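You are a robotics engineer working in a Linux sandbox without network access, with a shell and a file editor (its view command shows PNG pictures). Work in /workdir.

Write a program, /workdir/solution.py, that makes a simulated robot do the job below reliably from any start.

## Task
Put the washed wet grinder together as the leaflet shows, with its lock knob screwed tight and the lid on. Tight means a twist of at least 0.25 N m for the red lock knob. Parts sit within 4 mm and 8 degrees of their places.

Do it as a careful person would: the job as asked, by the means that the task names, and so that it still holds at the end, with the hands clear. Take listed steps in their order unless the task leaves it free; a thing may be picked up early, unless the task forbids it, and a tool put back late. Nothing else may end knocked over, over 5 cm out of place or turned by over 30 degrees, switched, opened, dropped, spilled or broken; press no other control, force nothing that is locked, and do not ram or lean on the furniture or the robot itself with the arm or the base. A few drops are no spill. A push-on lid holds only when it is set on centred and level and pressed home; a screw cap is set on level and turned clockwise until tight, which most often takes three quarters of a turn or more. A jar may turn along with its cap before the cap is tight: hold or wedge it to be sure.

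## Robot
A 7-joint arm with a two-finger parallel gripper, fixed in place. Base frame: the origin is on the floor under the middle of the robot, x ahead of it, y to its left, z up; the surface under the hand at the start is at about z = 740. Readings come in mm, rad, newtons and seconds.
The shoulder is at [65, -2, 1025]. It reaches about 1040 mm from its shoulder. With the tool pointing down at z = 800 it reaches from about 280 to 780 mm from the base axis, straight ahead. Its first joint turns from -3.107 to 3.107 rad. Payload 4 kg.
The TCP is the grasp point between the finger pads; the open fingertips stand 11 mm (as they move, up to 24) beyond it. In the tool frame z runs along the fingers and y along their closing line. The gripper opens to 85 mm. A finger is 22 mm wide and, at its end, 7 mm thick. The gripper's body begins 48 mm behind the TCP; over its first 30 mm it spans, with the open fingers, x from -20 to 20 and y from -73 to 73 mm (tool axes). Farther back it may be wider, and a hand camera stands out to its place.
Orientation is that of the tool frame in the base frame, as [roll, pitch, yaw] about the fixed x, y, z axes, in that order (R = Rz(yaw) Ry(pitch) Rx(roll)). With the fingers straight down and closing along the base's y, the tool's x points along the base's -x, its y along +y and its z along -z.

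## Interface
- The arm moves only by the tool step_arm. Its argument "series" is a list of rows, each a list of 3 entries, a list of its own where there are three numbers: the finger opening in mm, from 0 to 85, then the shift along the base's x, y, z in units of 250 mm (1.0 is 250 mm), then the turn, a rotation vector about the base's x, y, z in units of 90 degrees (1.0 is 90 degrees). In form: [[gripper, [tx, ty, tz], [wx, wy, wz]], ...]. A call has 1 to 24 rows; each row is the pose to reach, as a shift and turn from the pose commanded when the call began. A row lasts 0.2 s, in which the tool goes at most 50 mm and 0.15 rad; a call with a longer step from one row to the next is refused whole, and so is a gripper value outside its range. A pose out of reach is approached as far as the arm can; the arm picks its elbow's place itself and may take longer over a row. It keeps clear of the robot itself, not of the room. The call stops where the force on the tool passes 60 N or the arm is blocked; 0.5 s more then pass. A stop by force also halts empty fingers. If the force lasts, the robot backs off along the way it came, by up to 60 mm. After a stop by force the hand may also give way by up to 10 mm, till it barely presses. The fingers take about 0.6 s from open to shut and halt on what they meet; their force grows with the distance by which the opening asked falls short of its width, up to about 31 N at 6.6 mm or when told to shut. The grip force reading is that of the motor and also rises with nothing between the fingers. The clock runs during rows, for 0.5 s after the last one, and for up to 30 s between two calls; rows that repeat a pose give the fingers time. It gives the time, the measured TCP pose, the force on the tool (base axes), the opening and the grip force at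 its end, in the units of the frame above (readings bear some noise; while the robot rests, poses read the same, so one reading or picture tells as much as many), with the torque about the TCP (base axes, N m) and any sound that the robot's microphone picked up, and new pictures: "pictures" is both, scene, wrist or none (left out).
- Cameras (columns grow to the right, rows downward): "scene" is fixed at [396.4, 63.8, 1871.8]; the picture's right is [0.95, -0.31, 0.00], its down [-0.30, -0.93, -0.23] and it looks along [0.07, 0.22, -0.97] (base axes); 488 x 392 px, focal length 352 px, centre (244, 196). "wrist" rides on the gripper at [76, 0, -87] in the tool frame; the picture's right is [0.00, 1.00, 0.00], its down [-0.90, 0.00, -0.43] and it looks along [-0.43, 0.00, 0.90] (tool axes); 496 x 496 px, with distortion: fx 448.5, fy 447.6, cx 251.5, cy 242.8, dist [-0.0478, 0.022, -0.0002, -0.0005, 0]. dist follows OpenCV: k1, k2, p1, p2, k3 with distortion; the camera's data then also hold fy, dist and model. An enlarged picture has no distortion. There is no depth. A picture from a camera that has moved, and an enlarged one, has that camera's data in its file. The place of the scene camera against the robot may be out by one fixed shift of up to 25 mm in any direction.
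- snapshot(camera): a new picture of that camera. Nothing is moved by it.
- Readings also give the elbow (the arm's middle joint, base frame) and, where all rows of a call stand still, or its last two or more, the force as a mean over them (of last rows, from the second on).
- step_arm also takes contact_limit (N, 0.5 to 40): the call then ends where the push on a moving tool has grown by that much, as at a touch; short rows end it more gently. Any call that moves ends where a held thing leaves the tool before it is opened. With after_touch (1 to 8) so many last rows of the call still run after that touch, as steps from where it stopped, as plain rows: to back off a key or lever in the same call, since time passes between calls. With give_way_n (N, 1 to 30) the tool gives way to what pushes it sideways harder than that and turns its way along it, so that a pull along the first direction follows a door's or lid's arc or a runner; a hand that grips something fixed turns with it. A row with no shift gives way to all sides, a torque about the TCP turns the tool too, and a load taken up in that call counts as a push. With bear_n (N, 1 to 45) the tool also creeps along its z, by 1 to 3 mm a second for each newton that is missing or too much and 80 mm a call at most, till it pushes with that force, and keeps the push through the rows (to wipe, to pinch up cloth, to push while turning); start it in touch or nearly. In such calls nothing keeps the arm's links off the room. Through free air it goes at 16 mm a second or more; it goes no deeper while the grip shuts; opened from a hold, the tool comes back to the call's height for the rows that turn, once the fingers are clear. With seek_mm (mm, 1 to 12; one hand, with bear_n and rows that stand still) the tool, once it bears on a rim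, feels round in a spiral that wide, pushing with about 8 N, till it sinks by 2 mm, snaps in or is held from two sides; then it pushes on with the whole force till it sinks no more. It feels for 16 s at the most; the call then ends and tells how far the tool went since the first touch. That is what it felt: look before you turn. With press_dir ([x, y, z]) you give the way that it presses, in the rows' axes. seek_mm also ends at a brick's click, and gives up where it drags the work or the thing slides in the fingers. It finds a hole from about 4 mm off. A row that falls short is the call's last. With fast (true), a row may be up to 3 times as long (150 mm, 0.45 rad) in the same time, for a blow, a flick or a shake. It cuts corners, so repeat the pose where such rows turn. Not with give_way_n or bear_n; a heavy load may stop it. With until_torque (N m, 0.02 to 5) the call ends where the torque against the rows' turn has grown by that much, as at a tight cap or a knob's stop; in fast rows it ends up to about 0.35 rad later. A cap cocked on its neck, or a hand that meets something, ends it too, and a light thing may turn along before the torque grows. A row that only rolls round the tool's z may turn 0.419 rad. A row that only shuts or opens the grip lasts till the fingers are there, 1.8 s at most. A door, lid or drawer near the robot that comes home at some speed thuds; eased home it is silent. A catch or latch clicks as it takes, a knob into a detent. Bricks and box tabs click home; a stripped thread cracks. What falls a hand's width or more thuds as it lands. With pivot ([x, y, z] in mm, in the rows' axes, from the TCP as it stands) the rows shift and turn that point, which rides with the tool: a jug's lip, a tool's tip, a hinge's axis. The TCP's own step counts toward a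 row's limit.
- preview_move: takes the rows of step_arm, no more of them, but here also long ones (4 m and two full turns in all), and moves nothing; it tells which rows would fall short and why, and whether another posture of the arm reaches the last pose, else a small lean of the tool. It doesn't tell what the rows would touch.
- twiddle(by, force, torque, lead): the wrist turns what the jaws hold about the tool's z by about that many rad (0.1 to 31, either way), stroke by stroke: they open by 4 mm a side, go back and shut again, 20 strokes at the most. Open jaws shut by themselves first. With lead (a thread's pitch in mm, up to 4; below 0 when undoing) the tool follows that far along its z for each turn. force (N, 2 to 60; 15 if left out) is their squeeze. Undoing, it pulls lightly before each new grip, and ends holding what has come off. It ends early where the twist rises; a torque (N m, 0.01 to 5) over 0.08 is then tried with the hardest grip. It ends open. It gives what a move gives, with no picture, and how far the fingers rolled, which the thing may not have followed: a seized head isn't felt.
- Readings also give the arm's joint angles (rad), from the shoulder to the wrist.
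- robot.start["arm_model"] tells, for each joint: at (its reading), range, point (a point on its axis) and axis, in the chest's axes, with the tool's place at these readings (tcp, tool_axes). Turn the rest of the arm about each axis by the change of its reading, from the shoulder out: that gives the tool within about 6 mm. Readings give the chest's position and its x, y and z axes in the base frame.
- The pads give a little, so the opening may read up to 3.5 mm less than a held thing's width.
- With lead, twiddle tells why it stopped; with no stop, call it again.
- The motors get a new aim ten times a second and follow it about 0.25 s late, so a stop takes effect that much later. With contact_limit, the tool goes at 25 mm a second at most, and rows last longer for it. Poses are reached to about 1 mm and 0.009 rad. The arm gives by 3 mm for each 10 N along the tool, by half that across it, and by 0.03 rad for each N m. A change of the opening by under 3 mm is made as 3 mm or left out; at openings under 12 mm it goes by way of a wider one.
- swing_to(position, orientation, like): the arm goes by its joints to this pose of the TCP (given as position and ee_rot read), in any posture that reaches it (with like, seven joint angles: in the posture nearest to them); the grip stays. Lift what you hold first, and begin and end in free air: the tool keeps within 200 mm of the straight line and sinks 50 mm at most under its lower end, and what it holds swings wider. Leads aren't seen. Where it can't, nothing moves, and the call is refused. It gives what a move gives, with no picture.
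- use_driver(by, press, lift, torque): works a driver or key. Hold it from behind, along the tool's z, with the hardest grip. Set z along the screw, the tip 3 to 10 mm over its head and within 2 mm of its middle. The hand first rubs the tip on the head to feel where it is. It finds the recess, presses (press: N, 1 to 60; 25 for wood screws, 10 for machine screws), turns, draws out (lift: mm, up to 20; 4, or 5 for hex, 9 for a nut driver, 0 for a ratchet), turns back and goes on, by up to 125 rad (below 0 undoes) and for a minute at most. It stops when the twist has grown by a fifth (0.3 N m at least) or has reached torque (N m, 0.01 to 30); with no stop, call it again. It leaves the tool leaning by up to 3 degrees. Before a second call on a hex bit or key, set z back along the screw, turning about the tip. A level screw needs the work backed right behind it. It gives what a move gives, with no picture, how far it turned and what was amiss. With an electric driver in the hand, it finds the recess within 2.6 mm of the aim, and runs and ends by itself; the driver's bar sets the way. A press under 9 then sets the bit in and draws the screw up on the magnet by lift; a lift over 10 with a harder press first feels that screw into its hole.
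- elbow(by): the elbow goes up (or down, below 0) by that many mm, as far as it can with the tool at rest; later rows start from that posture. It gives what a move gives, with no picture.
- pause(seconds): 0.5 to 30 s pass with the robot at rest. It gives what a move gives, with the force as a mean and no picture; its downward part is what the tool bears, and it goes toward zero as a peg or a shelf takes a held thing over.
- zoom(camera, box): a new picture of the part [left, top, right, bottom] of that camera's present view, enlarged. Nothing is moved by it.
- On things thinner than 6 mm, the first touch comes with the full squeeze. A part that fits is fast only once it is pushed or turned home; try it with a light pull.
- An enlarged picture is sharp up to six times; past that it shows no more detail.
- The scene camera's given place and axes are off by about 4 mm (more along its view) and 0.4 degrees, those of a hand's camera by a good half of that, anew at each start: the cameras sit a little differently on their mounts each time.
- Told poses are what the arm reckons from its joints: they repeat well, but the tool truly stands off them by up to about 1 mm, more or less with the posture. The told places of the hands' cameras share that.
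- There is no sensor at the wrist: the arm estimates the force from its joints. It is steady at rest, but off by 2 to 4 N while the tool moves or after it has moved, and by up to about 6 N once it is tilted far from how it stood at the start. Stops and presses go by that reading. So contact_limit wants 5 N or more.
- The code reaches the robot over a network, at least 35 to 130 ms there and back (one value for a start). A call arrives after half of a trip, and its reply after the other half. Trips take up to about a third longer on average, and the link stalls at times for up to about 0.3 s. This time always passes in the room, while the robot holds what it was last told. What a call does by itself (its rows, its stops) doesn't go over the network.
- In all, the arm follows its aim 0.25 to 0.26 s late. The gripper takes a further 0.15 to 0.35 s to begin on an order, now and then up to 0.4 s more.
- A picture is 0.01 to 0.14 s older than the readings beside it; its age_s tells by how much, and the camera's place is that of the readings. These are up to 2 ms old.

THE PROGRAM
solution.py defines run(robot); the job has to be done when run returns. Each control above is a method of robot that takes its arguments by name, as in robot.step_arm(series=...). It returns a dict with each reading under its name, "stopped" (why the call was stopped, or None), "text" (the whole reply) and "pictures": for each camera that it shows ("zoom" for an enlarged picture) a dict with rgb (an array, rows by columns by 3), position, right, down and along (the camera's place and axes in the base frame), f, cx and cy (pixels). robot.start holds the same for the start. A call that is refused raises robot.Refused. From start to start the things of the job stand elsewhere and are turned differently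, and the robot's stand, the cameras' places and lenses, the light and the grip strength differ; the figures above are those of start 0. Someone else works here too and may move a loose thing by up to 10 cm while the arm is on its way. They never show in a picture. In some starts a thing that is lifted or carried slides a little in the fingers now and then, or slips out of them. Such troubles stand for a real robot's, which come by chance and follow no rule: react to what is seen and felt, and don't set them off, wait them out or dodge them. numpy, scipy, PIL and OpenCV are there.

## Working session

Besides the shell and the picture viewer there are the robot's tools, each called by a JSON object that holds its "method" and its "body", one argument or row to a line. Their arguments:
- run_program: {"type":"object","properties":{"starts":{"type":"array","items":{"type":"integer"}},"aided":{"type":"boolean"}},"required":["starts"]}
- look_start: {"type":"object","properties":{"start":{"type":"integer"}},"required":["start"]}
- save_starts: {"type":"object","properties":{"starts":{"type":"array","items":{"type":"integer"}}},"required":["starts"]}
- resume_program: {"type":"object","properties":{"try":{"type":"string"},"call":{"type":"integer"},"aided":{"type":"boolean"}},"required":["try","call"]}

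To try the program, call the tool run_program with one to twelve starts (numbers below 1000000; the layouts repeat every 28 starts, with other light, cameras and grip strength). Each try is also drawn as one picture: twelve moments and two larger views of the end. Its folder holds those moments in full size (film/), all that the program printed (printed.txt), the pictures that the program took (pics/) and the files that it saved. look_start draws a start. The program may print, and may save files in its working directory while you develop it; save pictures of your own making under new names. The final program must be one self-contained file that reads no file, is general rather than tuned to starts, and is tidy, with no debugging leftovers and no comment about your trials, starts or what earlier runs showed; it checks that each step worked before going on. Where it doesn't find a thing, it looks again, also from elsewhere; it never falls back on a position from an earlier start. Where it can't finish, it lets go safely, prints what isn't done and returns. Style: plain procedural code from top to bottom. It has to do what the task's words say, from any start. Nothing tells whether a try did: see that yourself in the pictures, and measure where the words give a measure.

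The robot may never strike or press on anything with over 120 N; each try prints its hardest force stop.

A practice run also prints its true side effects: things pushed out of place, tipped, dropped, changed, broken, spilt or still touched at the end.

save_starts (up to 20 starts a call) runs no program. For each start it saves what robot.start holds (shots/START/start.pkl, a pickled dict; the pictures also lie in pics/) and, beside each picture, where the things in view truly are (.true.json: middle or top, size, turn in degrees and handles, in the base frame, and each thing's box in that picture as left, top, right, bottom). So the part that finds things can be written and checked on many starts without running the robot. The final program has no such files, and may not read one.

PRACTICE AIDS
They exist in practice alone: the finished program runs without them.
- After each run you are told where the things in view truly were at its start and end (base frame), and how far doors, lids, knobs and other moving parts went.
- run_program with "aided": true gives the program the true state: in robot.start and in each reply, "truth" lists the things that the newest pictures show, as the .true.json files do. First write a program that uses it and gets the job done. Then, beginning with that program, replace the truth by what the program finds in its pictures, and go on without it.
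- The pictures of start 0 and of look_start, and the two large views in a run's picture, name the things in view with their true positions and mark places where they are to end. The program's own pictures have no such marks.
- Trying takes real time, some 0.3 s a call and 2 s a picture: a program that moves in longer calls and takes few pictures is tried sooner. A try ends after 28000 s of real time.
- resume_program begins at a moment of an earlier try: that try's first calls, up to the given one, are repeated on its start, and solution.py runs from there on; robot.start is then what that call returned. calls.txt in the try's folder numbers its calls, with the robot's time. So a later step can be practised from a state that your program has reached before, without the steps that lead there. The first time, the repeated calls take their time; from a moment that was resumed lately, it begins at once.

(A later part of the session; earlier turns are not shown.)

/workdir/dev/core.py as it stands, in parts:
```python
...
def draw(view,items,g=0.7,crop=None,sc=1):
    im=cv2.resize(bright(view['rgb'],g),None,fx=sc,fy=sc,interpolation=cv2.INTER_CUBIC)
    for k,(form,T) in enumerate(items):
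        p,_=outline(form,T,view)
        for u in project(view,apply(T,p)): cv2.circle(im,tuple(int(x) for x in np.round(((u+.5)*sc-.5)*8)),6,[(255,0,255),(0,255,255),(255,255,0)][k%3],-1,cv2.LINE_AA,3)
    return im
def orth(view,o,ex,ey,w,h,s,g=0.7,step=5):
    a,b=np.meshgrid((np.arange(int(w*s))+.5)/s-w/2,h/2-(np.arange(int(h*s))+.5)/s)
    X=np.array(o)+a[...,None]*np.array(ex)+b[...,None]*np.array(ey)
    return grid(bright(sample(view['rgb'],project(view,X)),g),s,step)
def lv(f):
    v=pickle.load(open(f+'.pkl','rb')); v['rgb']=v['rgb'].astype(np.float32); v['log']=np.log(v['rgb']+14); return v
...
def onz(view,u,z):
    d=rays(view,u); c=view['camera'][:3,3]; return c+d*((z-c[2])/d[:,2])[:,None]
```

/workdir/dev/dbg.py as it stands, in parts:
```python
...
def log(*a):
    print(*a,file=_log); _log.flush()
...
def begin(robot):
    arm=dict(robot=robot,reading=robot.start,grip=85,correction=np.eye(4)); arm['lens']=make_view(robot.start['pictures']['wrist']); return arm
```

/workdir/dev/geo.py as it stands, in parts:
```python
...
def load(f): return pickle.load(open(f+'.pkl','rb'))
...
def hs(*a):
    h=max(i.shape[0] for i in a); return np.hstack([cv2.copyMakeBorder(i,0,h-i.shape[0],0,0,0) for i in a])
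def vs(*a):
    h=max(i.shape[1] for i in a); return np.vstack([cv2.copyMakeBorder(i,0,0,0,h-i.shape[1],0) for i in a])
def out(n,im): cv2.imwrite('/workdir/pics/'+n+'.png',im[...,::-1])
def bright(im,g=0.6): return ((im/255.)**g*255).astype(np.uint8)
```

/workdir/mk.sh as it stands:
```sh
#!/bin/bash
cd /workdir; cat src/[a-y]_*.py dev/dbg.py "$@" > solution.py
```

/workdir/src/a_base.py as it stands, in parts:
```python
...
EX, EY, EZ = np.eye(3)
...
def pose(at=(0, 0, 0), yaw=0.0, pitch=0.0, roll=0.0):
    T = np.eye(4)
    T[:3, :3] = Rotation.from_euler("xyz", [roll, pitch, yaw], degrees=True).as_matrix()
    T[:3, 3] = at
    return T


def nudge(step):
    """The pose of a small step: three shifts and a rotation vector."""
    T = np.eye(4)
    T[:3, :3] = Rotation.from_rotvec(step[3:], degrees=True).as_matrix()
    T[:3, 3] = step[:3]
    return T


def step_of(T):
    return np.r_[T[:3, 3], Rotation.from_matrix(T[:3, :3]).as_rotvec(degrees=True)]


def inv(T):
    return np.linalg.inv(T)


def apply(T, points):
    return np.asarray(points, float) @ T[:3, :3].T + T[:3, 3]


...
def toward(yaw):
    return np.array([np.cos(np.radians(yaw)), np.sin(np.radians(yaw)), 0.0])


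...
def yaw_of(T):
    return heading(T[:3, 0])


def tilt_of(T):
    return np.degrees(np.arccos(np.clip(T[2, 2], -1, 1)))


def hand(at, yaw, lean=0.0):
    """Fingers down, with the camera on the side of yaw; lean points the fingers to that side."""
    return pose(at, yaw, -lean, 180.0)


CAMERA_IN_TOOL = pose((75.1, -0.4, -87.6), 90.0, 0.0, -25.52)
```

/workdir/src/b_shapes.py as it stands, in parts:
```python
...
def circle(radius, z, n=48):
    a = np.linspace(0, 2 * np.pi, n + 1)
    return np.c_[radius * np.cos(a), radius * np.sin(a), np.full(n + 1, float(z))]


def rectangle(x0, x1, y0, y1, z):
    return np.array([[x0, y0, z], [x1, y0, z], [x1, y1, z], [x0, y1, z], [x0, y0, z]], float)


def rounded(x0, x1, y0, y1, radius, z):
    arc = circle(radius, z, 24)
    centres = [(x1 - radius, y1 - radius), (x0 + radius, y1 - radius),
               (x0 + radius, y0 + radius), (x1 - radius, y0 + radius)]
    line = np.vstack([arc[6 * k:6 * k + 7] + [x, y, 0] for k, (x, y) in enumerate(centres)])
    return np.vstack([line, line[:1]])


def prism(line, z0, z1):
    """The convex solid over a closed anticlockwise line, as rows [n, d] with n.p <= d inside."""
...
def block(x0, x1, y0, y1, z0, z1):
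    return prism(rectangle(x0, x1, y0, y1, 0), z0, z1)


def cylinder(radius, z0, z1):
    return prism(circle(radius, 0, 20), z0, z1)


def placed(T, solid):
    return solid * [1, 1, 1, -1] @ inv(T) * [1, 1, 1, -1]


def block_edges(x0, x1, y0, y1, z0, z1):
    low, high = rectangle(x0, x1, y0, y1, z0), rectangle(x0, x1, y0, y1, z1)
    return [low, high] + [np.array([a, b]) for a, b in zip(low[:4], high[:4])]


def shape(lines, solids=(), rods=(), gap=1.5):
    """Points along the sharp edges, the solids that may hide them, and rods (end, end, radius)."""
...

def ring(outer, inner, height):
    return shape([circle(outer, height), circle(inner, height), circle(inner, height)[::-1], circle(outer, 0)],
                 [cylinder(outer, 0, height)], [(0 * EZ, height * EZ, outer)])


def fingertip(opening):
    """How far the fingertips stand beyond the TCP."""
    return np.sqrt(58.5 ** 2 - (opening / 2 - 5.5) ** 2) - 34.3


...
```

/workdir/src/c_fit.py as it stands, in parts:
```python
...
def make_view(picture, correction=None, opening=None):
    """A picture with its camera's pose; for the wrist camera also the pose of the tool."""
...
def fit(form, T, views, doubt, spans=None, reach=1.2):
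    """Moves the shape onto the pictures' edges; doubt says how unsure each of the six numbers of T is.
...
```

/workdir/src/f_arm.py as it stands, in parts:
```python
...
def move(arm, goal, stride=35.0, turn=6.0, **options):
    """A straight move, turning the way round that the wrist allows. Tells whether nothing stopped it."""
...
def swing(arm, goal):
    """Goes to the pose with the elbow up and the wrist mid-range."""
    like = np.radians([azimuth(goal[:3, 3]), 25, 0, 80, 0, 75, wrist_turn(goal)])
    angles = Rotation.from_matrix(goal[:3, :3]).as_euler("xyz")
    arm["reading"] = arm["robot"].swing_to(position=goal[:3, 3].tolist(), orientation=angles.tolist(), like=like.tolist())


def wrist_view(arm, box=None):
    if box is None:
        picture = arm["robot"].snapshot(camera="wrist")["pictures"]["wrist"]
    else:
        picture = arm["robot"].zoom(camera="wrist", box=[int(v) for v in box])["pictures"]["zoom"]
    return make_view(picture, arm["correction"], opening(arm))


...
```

View /workdir/pics/a.png

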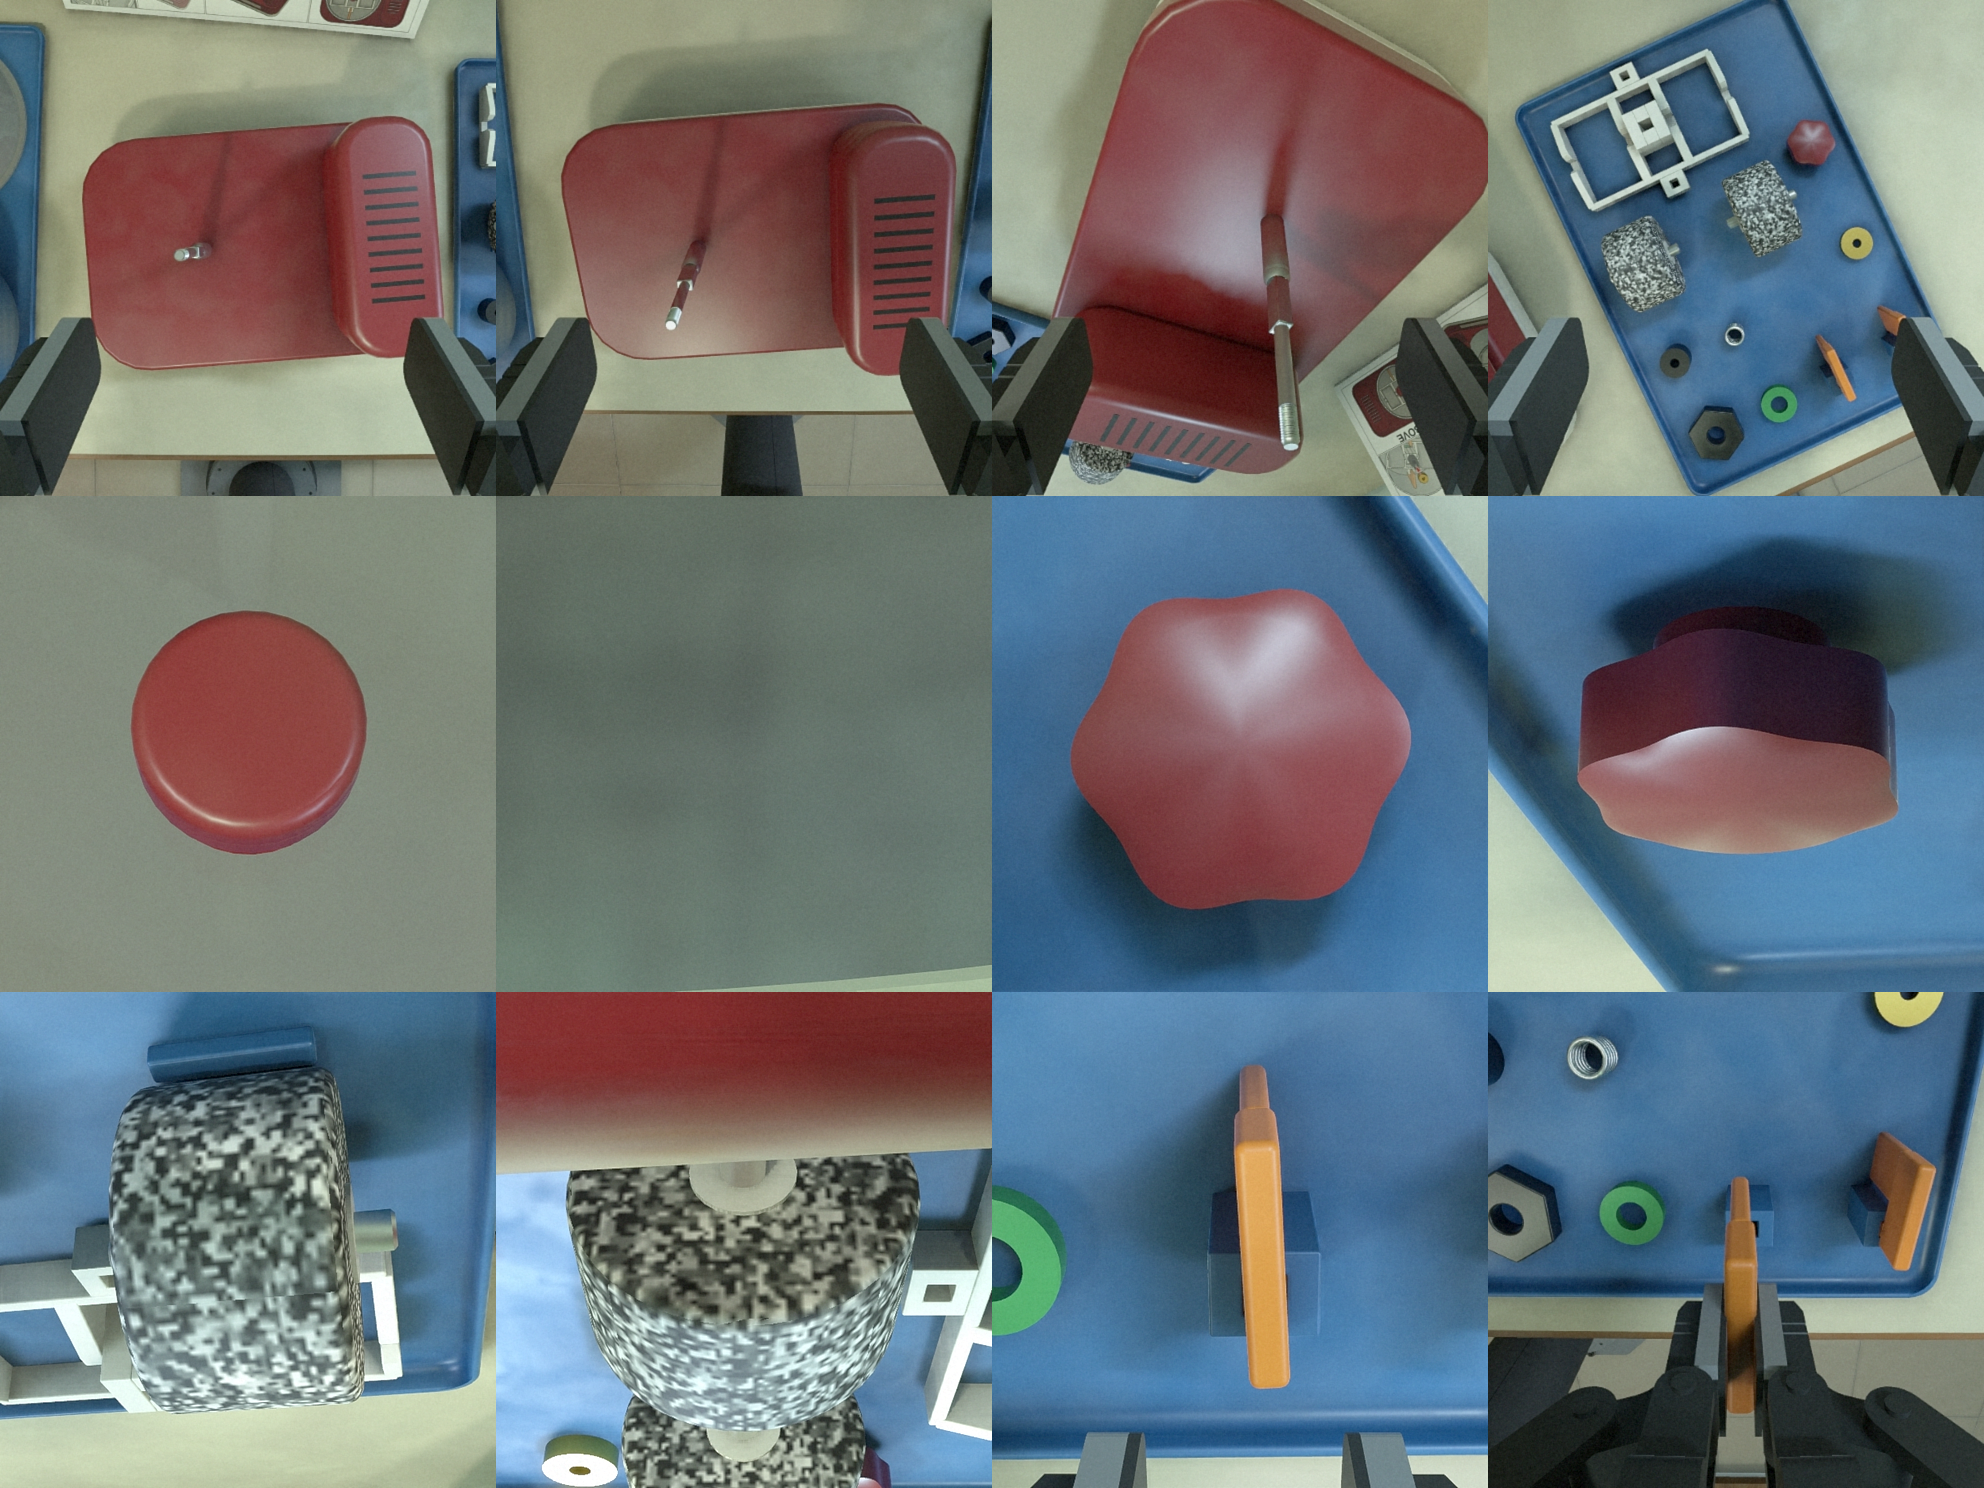

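```bash
cd /workdir; cat > dev/e5.py <<'E'
def run(robot):
    arm=begin(robot)
    g=hand((640,75,1050),7,19)
    swing(arm,g); move(arm,g)
    T0=wrist_view(arm,[200,200,300,300])['tool']
    cmd=np.zeros(6)
    def st(d,n=1,**kw):
        d=np.array(d,float); cmd[:]+=d
        arm['reading']=robot.step_arm(series=[[85,list(d[:3]*(k+1)/n/250),list(d[3:]*(k+1)/n/90)] for k in range(n)],**kw)
        T=wrist_view(arm,[200,200,300,300])['tool']
        log('cmd',cmd,'got',np.r_[T[:3,3]-T0[:3,3],step_of(T@inv(T0))[3:]])
    for k in range(8): st([.25,0,0,0,0,0])
    for k in range(5): st([-.25,0.25,0,0,0,0])
    for k in range(5): st([0,0,0,0,.2,0])
    for k in range(4): st([0,0,-5,0,0,0],5,contact_limit=8)
    st([0,0,0,0,0,0]);st([0,0,0,0,0,0],5)
    st([0,0,0.3,0,0,0]);st([0,0,0.3,0,0,0]);st([0,0,0.3,0,0,0])
E
./mk.sh dev/e5.py
```

```text
(no output)
```

{"method": "run_program", "body": {
  "starts": [3],
  "aided": true
}}

```text
start 3: the program ran to its end; ended at 34 s after 57 calls; force stops 0; side effects: none; picture: runs/009_start3/film.png
truly, at the start (base frame, mm): grinder base middle [648.0, 27.0, 859.0], turned -86.0 degrees; black drive coupling middle [485.0, -265.0, 751.0], turned -90.0 degrees; grinder drum middle [548.0, 413.0, 806.0], turned -92.0 degrees; green washer middle [485.0, -335.0, 749.0], turned -90.0 degrees; roller cradle middle [790.0, -335.0, 761.0], turned -90.0 degrees; black sleeve middle [570.0, -260.0, 754.0], turned -90.0 degrees; coil spring middle [570.0, -325.0, 755.0], turned -90.0 degrees; brass collar middle [600.0, -475.0, 748.0], turned -90.0 degrees; clear drum lid middle [792.0, 404.0, 783.0], turned -92.0 degrees; roller stone middle [671.0, -280.0, 784.0], turned -90.0 degrees; orange wiper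 middle [506.0, -400.0, 777.0], turned -90.0 degrees; roller stone middle [671.0, -400.0, 784.0], turned -90.0 degrees; orange wiper middle [506.0, -470.0, 777.0], turned -90.0 degrees; red lock knob middle [710.0, -473.0, 756.0], turned -90.0 degrees
truly, at the end (base frame, mm): grinder base middle [648.0, 27.0, 859.0], turned -86.0 degrees; black drive coupling middle [485.0, -265.0, 751.0], turned -90.0 degrees; grinder drum middle [548.0, 413.0, 806.0], turned -92.0 degrees; green washer middle [485.0, -335.0, 749.0], turned -90.0 degrees; roller cradle middle [790.0, -335.0, 761.0], turned -90.0 degrees; black sleeve middle [570.0, -260.0, 754.0], turned -90.0 degrees; coil spring middle [570.0, -325.0, 755.0], turned -90.0 degrees; brass collar middle [600.0, -475.0, 748.0], turned -90.0 degrees; clear drum lid middle [792.0, 404.0, 783.0], turned -92.0 degrees; roller stone middle [671.0, -280.0, 784.0], turned -90.0 degrees; orange wiper middle [506.0, -400.0, 777.0], turned -90.0 degrees; roller stone middle [671.0, -400.0, 784.0], turned -90.0 degrees; orange wiper middle [506.0, -470.0, 777.0], turned -90.0 degrees; red lock knob middle [710.0, -473.0, 756.0], turned -90.0 degrees; grinder leaflet middle [1011.0, 33.0, 873.0], turned -95.0 degrees; blue tray middle [670.0, 408.0, 746.0], turned -92.0 degrees
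```

```bash
cd /workdir; cat runs/009_start3/log.txt; cd dev; cat > m6.py <<'E'
from core import *
d='../runs/008_start3/'
L=lambda n: lv(d+n)
ex,ey=toward(-86),toward(4)
a=orth(L('b0'),[648,27,826],ex,ey,360,260,2.6,step=10)
print('tip', onz(L('b0'),[[180,255]],979),onz(L('b1'),[[672-496,323]],979),onz(L('b3'),[[1290-992,445]],979))
for z in (876,886,896): print(z,[onz(L(n),[u],z)[0] for n,u in [('b0',(363.5,176)),('b1',(876-496,201)),('b3',(1246-992,452))]])
b=orth(L('b2z'),np.array([648,27,886])+125*ex,ex,ey,110,260,2.6,step=10)
c=orth(L('k0z'),[710,-473,769],EX,EY,60,60,8)
e=orth(L('l0z'),[792,404,822],EX,EY,40,40,10)
f=orth(L('s1z'),[671,-280,784],-EY,EX,90,90,6)
g=orth(L('k1z'),[710,-473,756],toward(80),EZ,60,60,7)
out('a',vs(hs(a,b,f),hs(c,g,e,bright(L('l0')['rgb'][:480]))))
E
python3 m6.py
```

```text
cmd [0.25 0.   0.   0.   0.   0.  ] got [ 0.07  0.37  0.58 -0.01 -0.04  0.02]
cmd [0.5 0.  0.  0.  0.  0. ] got [ 0.15  0.38  0.48 -0.01 -0.02  0.01]
cmd [0.75 0.   0.   0.   0.   0.  ] got [ 1.14  0.26  0.29 -0.01 -0.02  0.02]
cmd [1. 0. 0. 0. 0. 0.] got [ 1.05  0.27  0.18 -0.01 -0.02  0.02]
cmd [1.25 0.   0.   0.   0.   0.  ] got [ 1.06  0.26  0.28 -0.01 -0.03  0.02]
cmd [1.5 0.  0.  0.  0.  0. ] got [ 1.05  0.27  0.28 -0.01 -0.02  0.02]
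cmd [1.75 0.   0.   0.   0.   0.  ] got [ 1.06  0.26  0.28 -0.01 -0.03  0.02]
cmd [2. 0. 0. 0. 0. 0.] got [ 2.22  0.09  0.69  0.   -0.01  0.02]
cmd [1.75 0.25 0.   0.   0.   0.  ] got [ 2.12  0.1   0.49  0.01 -0.01  0.02]
cmd [1.5 0.5 0.  0.  0.  0. ] got [ 1.27  0.28  0.28 -0.01 -0.03  0.01]
cmd [1.25 0.75 0.   0.   0.   0.  ] got [ 1.17  1.09  0.48 -0.05 -0.04  0.03]
cmd [1. 1. 0. 0. 0. 0.] got [ 1.13  0.93  0.19 -0.03 -0.02  0.01]
cmd [0.75 1.25 0.   0.   0.   0.  ] got [ 1.15  0.93  0.28 -0.03 -0.03  0.01]
cmd [0.75 1.25 0.   0.   0.2  0.  ] got [ 1.15  0.92  0.28 -0.04 -0.03  0.01]
cmd [0.75 1.25 0.   0.   0.4  0.  ] got [0.3  1.16 0.65 0.04 0.48 0.01]
cmd [0.75 1.25 0.   0.   0.6  0.  ] got [0.28 1.16 0.56 0.04 0.49 0.01]
cmd [0.75 1.25 0.   0.   0.8  0.  ] got [0.31 1.37 0.4  0.11 0.96 0.04]
cmd [0.75 1.25 0.   0.   1.   0.  ] got [0.18 1.25 0.41 0.09 0.97 0.03]
cmd [ 0.75  1.25 -5.    0.    1.    0.  ] got [ 0.14  1.46 -5.07  0.09  0.99  0.02]
cmd [  0.75   1.25 -10.     0.     1.     0.  ] got [ 0.66  1.26 -9.88  0.1   0.99  0.02]
cmd [  0.75   1.25 -15.     0.     1.     0.  ] got [  0.71   1.34 -15.06   0.08   1.01   0.01]
cmd [  0.75   1.25 -20.     0.     1.     0.  ] got [  0.98   1.25 -19.99   0.09   0.98   0.03]
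cmd [  0.75   1.25 -20.     0.     1.     0.  ] got [  1.     1.26 -19.8    0.1    0.97   0.03]
cmd [  0.75   1.25 -20.     0.     1.     0.  ] got [  1.     1.25 -19.7    0.1    0.96   0.03]
cmd [  0.75   1.25 -19.7    0.     1.     0.  ] got [  1.     1.25 -19.7    0.1    0.96   0.03]
cmd [  0.75   1.25 -19.4    0.     1.     0.  ] got [  0.97   1.44 -18.78   0.09   0.98   0.04]
cmd [  0.75   1.25 -19.1    0.     1.     0.  ] got [  0.98   1.43 -18.79   0.09   0.98   0.04]
tip [[644.03  74.92 979.  ]] [[645.53  74.39 979.  ]] [[643.21  75.8  979.  ]]
876 [array([711.44, -73.06, 876.  ]), array([700.58, -74.87, 876.  ]), array([ 745.36, -135.94,  876.  ])]
886 [array([710.02, -70.56, 886.  ]), array([702.72, -72.  , 886.  ]), array([ 734.2, -116.8,  886. ])]
896 [array([708.59, -68.06, 896.  ]), array([704.86, -69.12, 896.  ]), array([723.03, -97.67, 896.  ])]
```

View /workdir/pics/a.png

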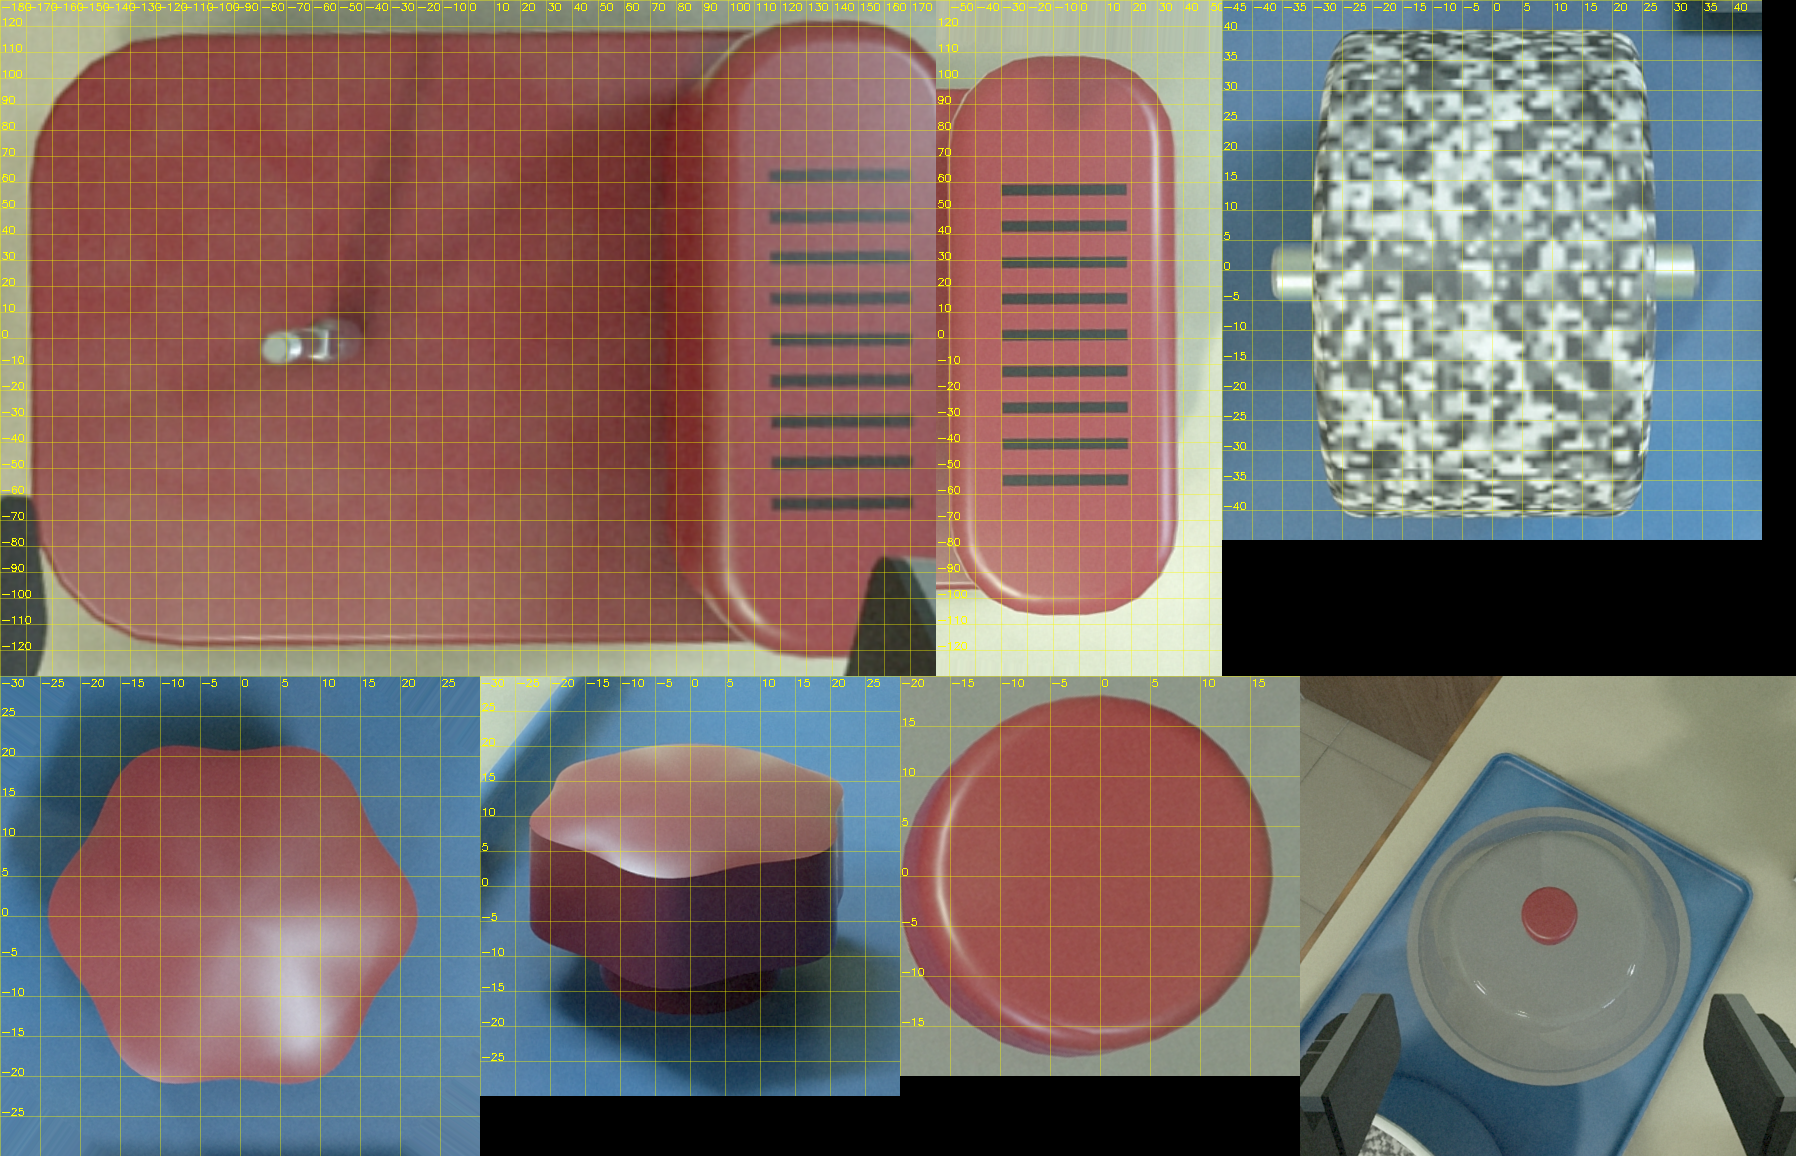

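```bash
cd /workdir/dev; cat > m7.py <<'E'
from core import *
d='../runs/008_start3/'
L=lambda n: lv(d+n)
ex,ey=-EY,EX
a=orth(L('p1z'),[485,-300,759],ex,ey,130,70,7)
b=orth(L('p1z'),[485,-335,754],ex,ey,44,44,11,step=2)
c=orth(L('p0z'),[570,-260,764],ex,ey,40,44,11,step=2)
e=orth(L('p0z'),[570,-325,766],ex,ey,30,44,11,step=2)
f=orth(L('p2z'),[600,-475,753],ex,ey,40,44,11,step=2)
g=orth(L('c0z'),[790,-335,761],ex,ey,190,146,5)
h=orth(L('c0z'),[790,-335,778],ex,ey,60,60,10,step=2)
out('a',vs(hs(a,b),hs(c,e,f),hs(g,h)))
E
python3 m7.py
```

```text
(no output)
```

View /workdir/pics/a.png

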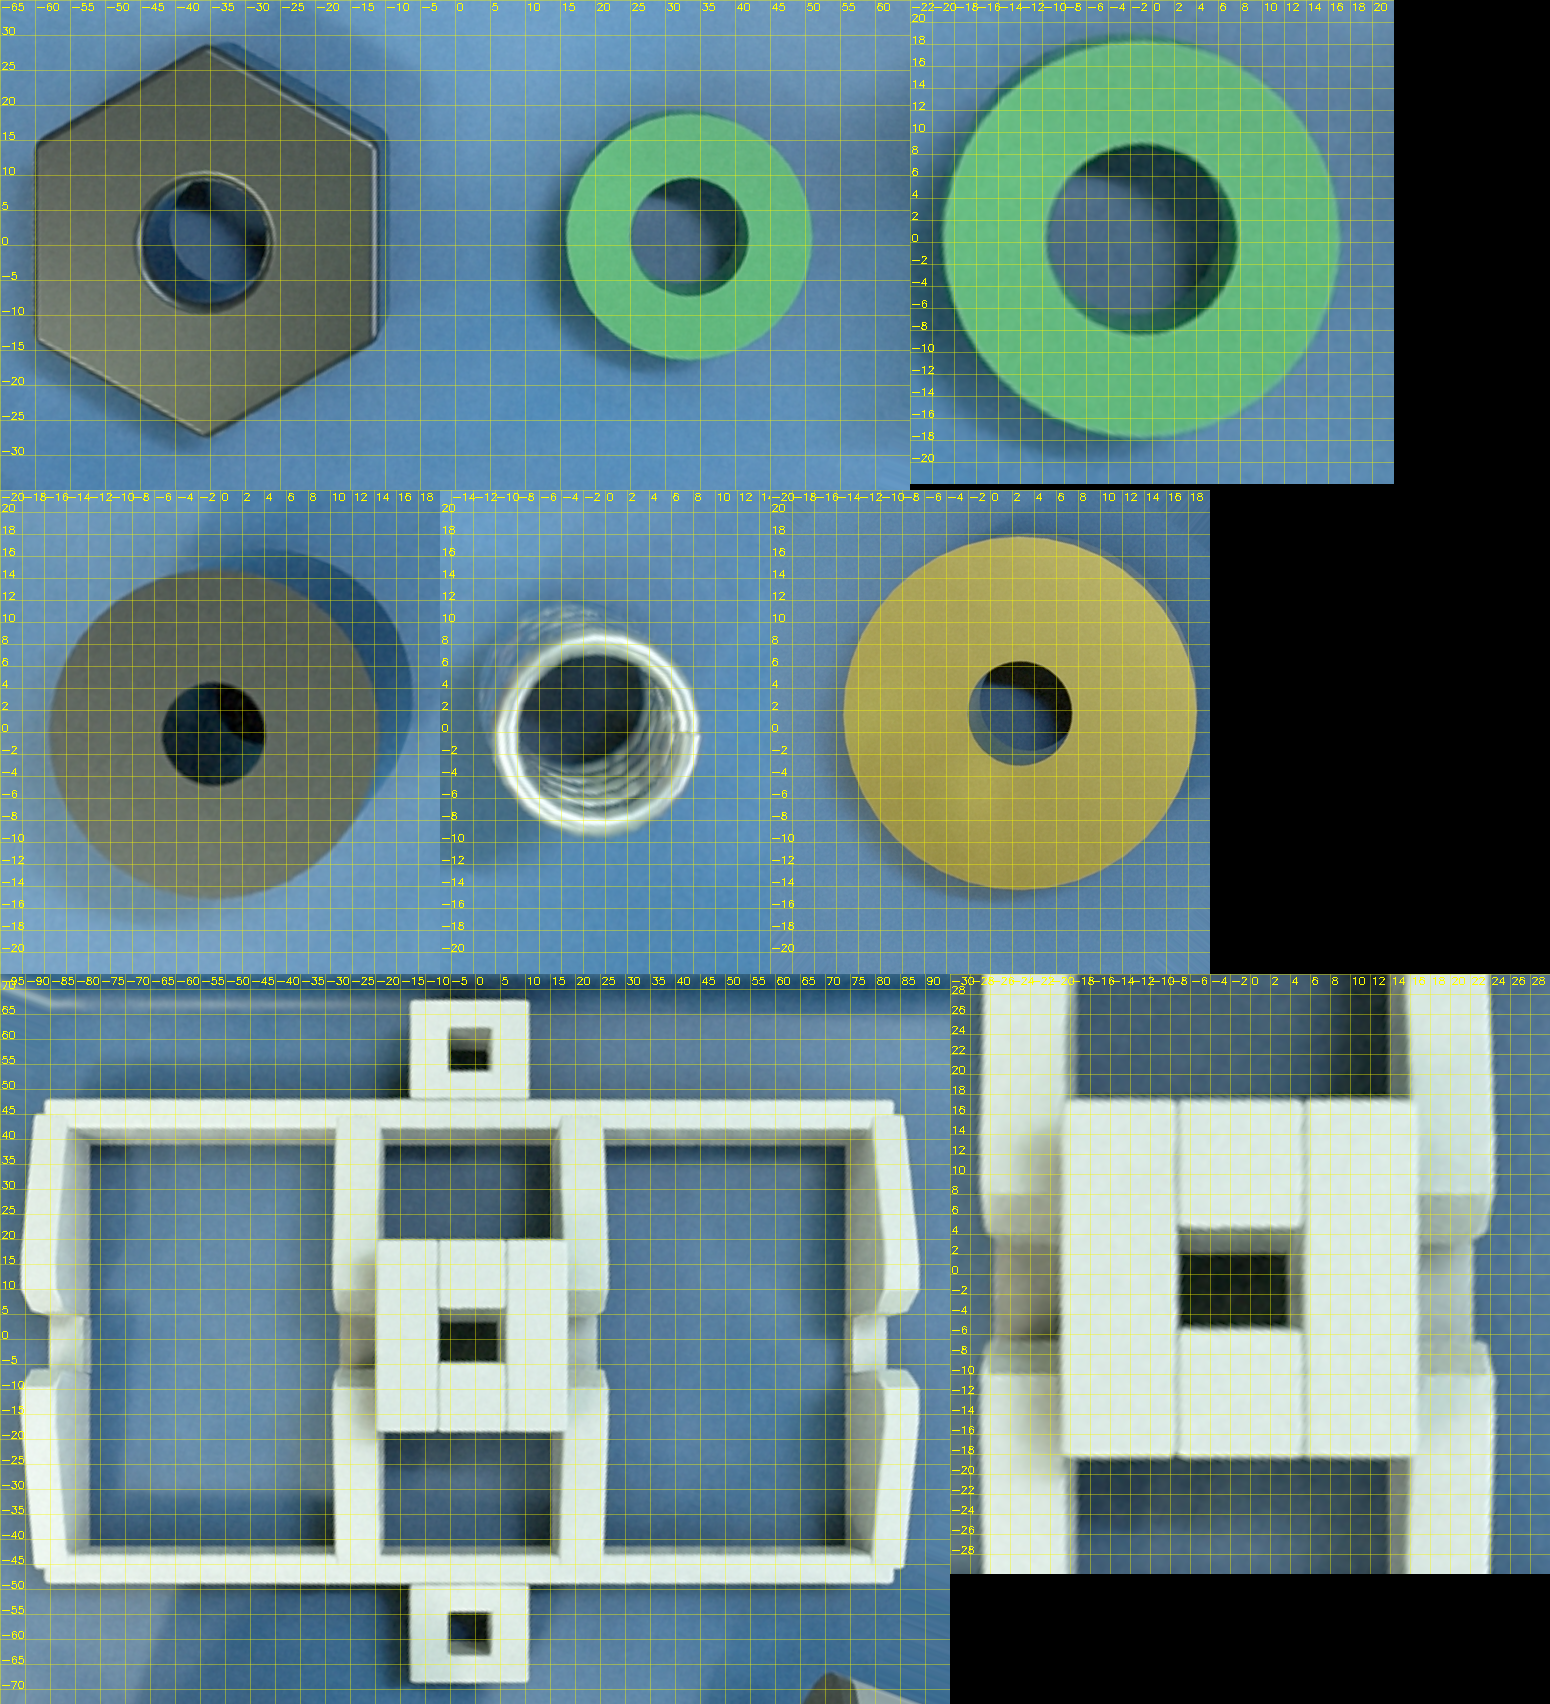

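```bash
cd /workdir/src; python3 - <<'E'
s=open('b_shapes.py').read()
a=s.index('def ring('); b=s.index('def fingertip')
s=s[:a]+s[b:]
s+='''def ring_shape(outer, inner, height):
    return shape([circle(outer, height), circle(inner, height), circle(outer, 0)],
                 [cylinder(outer, 0, height)], [(0 * EZ, height * EZ, outer)])


def spring_shape():
    return shape([circle(8.9, 21), circle(7.1, 21)], [], [(2 * EZ, 20 * EZ, 9.0)], 1.0)


def coupling_shape():
    hexagon = lambda flats, z: apply(pose(yaw=30), circle(flats / np.sqrt(3), z, 6))
    return shape([hexagon(49.0, 14.5), hexagon(50, 1), circle(9.2, 14.5)], [prism(hexagon(48.8, 0), 0, 14.5)], gap=2)


def hub_shape():
    return shape([circle(17.8, 44.8), circle(8.7, 45)], gap=1.2)


def drum_shape():
    return shape([circle(17.8, 44.8), circle(8.7, 45), circle(107, 124.5), circle(103, 124.5)], gap=5)


def cradle_shape(hub_only=False):
    lines = [rectangle(-17.7, 17.7, -17.7, 17.7, 34), rectangle(-6.2, 6.2, -5.2, 5.2, 34)]
    solids = [block(-17.7, 17.7, -17.7, 17.7, 0, 34)]
    for side in (pose(), pose(yaw=180)):
        own = [rectangle(-4.4, 4.4, 54, 62.8, 16), [(-12, 49, 16), (-12, 68.6, 16), (12, 68.6, 16), (12, 49, 16)]]
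        for s in (-1, 1):
            own += [[(s * 13, 48.6, 16), (s * 84, 48.6, 16)], [(s * 28, 42.8, 16), (s * 78, 42.8, 16)]]
            own += [[(x, s * 42, 17), (x, s * 15, 24), (x, s * 9, 24)] for x in (25.6, 80.4, 87.6)]
        lines += [apply(side, line) for line in own]
        solids += [placed(side, b) for b in (block(-85, 85, 42.8, 48.6, 0, 16), block(-12, 12, 48, 68.6, 0, 16),
                                             block(18, 25.6, -45, 45, 0, 16), block(18, 25.6, -15, 15, 0, 24),
                                             block(80.4, 87.6, -45, 45, 0, 16), block(80.4, 87.6, -15, 15, 0, 24))]
    return shape(lines, solids, gap=2.5)


def stone_shape():
    """Its frame lies in the middle of the axle, which runs along x."""
    lying = pose(pitch=90)
    lines = [apply(lying, circle(39.2, z)) for z in (-24.2, 24.2)] + [apply(lying, circle(5, z)) for z in (-34.5, 34.5)]
    rods = [(-22 * EX, 22 * EX, 40.0), (27 * EX, 34 * EX, 5.0), (-27 * EX, -34 * EX, 5.0)]
    return dict(shape(lines, [placed(lying, cylinder(39.2, -24.2, 24.2))], rods, 2.5), by_hue=True)


def wiper_shape():
    """Its frame lies where the peg leaves the head; the blade hangs on the side of +x."""
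    head, blade = (-7.5, 41.5, -3.8, 3.8, 0.3, 27.7), (15.3, 41.5, -3, 3, -37.7, 0)
    return shape(block_edges(*head) + block_edges(*blade), [block(*head), block(*blade)], gap=2)


def knob_shape():
    def star(z):
        line = circle(1, z, 96)
        line[:, :2] *= (21.7 - 1.3 * np.cos(6 * np.linspace(0, 2 * np.pi, 97)))[:, None]
        return line
    return shape([star(25), star(9)], [cylinder(21.7, 9, 25)])


def lid_shape():
    return shape([circle(17.6, 77), circle(18, 67), circle(108.5, 6)], [cylinder(17.6, 67, 77)], [(68 * EZ, 76 * EZ, 18.0)], 4)


def base_shape():
    """Its frame lies on the table under the shaft, with the motor's housing on the side of +x."""
    vents = [rectangle(143.5, 188.5, 13 * k - 1.9, 13 * k + 1.9, 165) for k in range(-4, 5)]
    housing = prism(rounded(124, 208, -103, 103, 38, 0), 80, 165)
    return shape([rounded(-121, 217, -118.5, 118.5, 56, 85)] + vents, [housing], gap=7)


def shaft_shape():
    """The upper part of the shaft, in the base's frame."""
    return shape([circle(2.6, TIP), circle(3.9, TIP - 18)], [cylinder(3.9, 100, TIP - 2)],
                 [((TIP - 18) * EZ, (TIP - 2.5) * EZ, 3.85), ((TIP - 40) * EZ, (TIP - 19) * EZ, 4.0)], 0.7)


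'''
open('b_shapes.py','w').write(s)
s=open('a_base.py').read()
s=s.replace('CAMERA_IN_TOOL = pose','TIP = 239.0\nCAMERA_IN_TOOL = pose')
open('a_base.py','w').write(s)
E
cd ../dev; cat > t2.py <<'E'
from core import *
import time
L=lambda n: lv('../runs/008_start3/'+n)
C=nudge([0.09,-2.32,-1.14,0.03,0.01,-0.03])
L5=lambda n,w=85.3: make_view(load('../runs/005_start3/'+n),C,w)
L7=lambda n,w=85.3: make_view(load('../runs/007_start3/'+n),C,w)
ims=[]
def t(name,form,T,V,yaw=0,show=1,zf=3):
    for k,v in enumerate([[x] for x in V]+([V] if len(V)>1 else [])):
        t0=time.time(); F,s=fit(form,T,v,[5,5,zf,.3,.3,5 if yaw else 0],[4,4,2,0,0,yaw]); print(name,k,F[:3,3],'yaw %.1f tilt %.1f share %.2f  %.2fs'%(yaw_of(F),tilt_of(F),s,time.time()-t0))
        if k==show-1: ims.append(draw(v[0],[(form,F)]))
t('base',base_shape(),pose((644.6,75,740),-86),[L('b0'),L('b1'),L('b3'),L('b2')],2)
t('shaft',shaft_shape(),pose((644.6,75,740),-86),[L5('sh0z'),L5('sh1z'),L5('sh2z')])
t('coup',coupling_shape(),pose((485,-265,744),-90),[L('p1z'),L5('sm0z')],3)
t('wash',ring_shape(18,8.7,10),pose((485,-335,744),-90),[L('p1z'),L5('sm0z')],show=0)
t('sleeve',ring_shape(15,4.7,20),pose((570,-260,744),-90),[L('p0z'),L5('sm0z')],show=0)
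t('spring',spring_shape(),pose((570,-325,744),-90),[L('p0z'),L5('sm0z'),L5('sm1z')],show=2)
t('cradle',cradle_shape(),pose((790,-335,744),-90),[L('c0z'),L5('cr1z'),L5('cr2'),L5('cr2z')],2,show=3)
t('stone',stone_shape(),pose((671,-280,784),-90),[L('s1z'),L('s0z'),L5('cr0')],3,show=2)
t('wiper',wiper_shape(),pose((489,-400,782),0),[L5('wi0z'),L5('wi1z'),L5('wi2z')],3)
t('knob',knob_shape(),pose((710,-473,744),-90),[L('k0z'),L('k1z')],5,show=2)
t('lid',lid_shape(),pose((792,404,744),-90),[L('l0'),L('l0z'),L5('lid0'),L5('lid0z')],show=3)
t('drum',drum_shape(),pose((548,413,744),-90),[L5('dr0'),L5('dr1'),L7('h0',50)],show=0)
t('hub',hub_shape(),pose((548,413,744),-90),[L5('dr0z'),L7('h1z',50),L7('h2',50)],show=0)
out('a',vs(hs(*ims[:4]),hs(*ims[4:8]),hs(*ims[8:])))
E
python3 t2.py
```

```text
base 0 [643.91  74.92 738.09] yaw -85.6 tilt 0.1 share 0.94  0.05s
base 1 [645.71  73.98 740.43] yaw -85.8 tilt 0.3 share 0.95  0.02s
base 2 [643.15  75.3  738.98] yaw -85.6 tilt 0.5 share 0.91  0.02s
base 3 [643.23  71.53 738.89] yaw -85.5 tilt 0.1 share 0.93  0.02s
base 4 [643.75  74.63 738.16] yaw -85.6 tilt 0.6 share 0.89  0.07s
shaft 0 [643.77  75.18 742.56] yaw -86.0 tilt 0.0 share 0.85  0.02s
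shaft 1 [645.28  75.14 739.95] yaw -86.0 tilt 0.1 share 0.86  0.02s
shaft 2 [643.74  74.8  740.29] yaw -86.0 tilt 0.1 share 0.80  0.02s
shaft 3 [644.57  75.4  740.1 ] yaw -86.0 tilt 0.1 share 0.75  0.05s
coup 0 [ 484.67 -263.96  741.63] yaw -90.1 tilt 0.1 share 0.92  0.02s
coup 1 [ 486.04 -264.7   743.75] yaw -90.1 tilt 0.1 share 0.90  0.02s
coup 2 [ 485.68 -264.27  743.88] yaw -89.9 tilt 0.1 share 0.78  0.04s
wash 0 [ 485.21 -334.07  743.89] yaw -90.0 tilt 0.0 share 0.95  0.02s
wash 1 [ 485.66 -334.81  744.36] yaw -90.0 tilt 0.0 share 0.93  0.02s
wash 2 [ 485.48 -334.69  744.95] yaw -90.0 tilt 0.0 share 0.67  0.04s
sleeve 0 [ 569.72 -259.3   743.49] yaw -90.0 tilt 0.1 share 0.93  0.02s
sleeve 1 [ 571.34 -259.78  743.61] yaw -90.0 tilt 0.1 share 0.93  0.02s
sleeve 2 [ 570.07 -259.95  745.43] yaw -90.0 tilt 0.1 share 0.91  0.03s
spring 0 [ 570.31 -323.89  748.09] yaw -90.0 tilt 0.0 share 0.86  0.02s
spring 1 [ 567.97 -324.04  744.82] yaw -90.0 tilt 0.0 share 0.85  0.02s
spring 2 [ 570.1  -324.29  744.19] yaw -90.0 tilt 0.0 share 0.82  0.02s
spring 3 [ 569.6  -324.29  742.56] yaw -90.0 tilt 0.0 share 0.80  0.05s
cradle 0 [ 789.53 -333.95  744.01] yaw -90.0 tilt 0.1 share 0.87  0.06s
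cradle 1 [ 789.08 -334.5   744.99] yaw -90.1 tilt 0.2 share 0.75  0.04s
cradle 2 [ 789.76 -334.09  745.09] yaw -90.1 tilt 0.0 share 0.91  0.05s
cradle 3 [ 789.6  -333.77  745.19] yaw -90.1 tilt 0.0 share 0.76  0.04s
cradle 4 [ 789.64 -334.4   744.68] yaw -90.0 tilt 0.2 share 0.81  0.22s
stone 0 [ 669.67 -279.09  779.49] yaw -89.9 tilt 0.1 share 0.49  0.03s
stone 1 [ 674.11 -280.16  782.79] yaw -90.4 tilt 0.0 share 0.39  0.03s
stone 2 [ 671.81 -279.8   781.81] yaw -91.4 tilt 0.1 share 0.46  0.02s
stone 3 [ 670.85 -279.42  783.93] yaw -91.4 tilt 0.2 share 0.35  0.08s
wiper 0 [ 488.79 -398.6   782.07] yaw -0.3 tilt 0.1 share 0.69  0.02s
wiper 1 [ 488.13 -399.58  783.07] yaw -0.6 tilt 0.1 share 0.75  0.02s
wiper 2 [ 486.58 -400.01  783.42] yaw -0.1 tilt 0.0 share 0.73  0.02s
wiper 3 [ 488.79 -399.96  781.19] yaw -0.1 tilt 0.2 share 0.71  0.06s
knob 0 [ 709.03 -472.82  745.06] yaw -90.1 tilt 0.0 share 0.89  0.02s
knob 1 [ 707.37 -472.48  743.86] yaw -90.2 tilt 0.1 share 0.72  0.02s
knob 2 [ 709.05 -472.78  743.2 ] yaw -90.1 tilt 0.3 share 0.71  0.04s
lid 0 [791.23 404.84 749.98] yaw -90.0 tilt 0.1 share 0.60  0.02s
lid 1 [791.78 404.48 744.55] yaw -90.0 tilt 0.0 share 0.85  0.01s
lid 2 [791.01 403.22 744.61] yaw -90.0 tilt 0.1 share 0.51  0.02s
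lid 3 [792.93 404.69 743.84] yaw -90.0 tilt 0.0 share 0.39  0.02s
lid 4 [791.27 403.63 743.99] yaw -90.0 tilt 0.0 share 0.41  0.07s
drum 0 [547.73 412.65 746.8 ] yaw -90.0 tilt 0.1 share 0.84  0.02s
drum 1 [548.03 412.37 746.77] yaw -90.0 tilt 0.0 share 0.87  0.02s
drum 2 [549.28 412.11 746.19] yaw -90.0 tilt 0.0 share 0.88  0.02s
drum 3 [548.05 412.53 746.67] yaw -90.0 tilt 0.1 share 0.74  0.06s
hub 0 [548.55 414.   744.55] yaw -90.0 tilt 0.0 share 0.98  0.02s
hub 1 [547.96 412.09 743.39] yaw -90.0 tilt 0.0 share 0.99  0.02s
hub 2 [547.85 412.1  744.44] yaw -90.0 tilt 0.0 share 0.93  0.01s
hub 3 [548.21 412.46 745.38] yaw -90.0 tilt 0.1 share 0.72  0.04s
```

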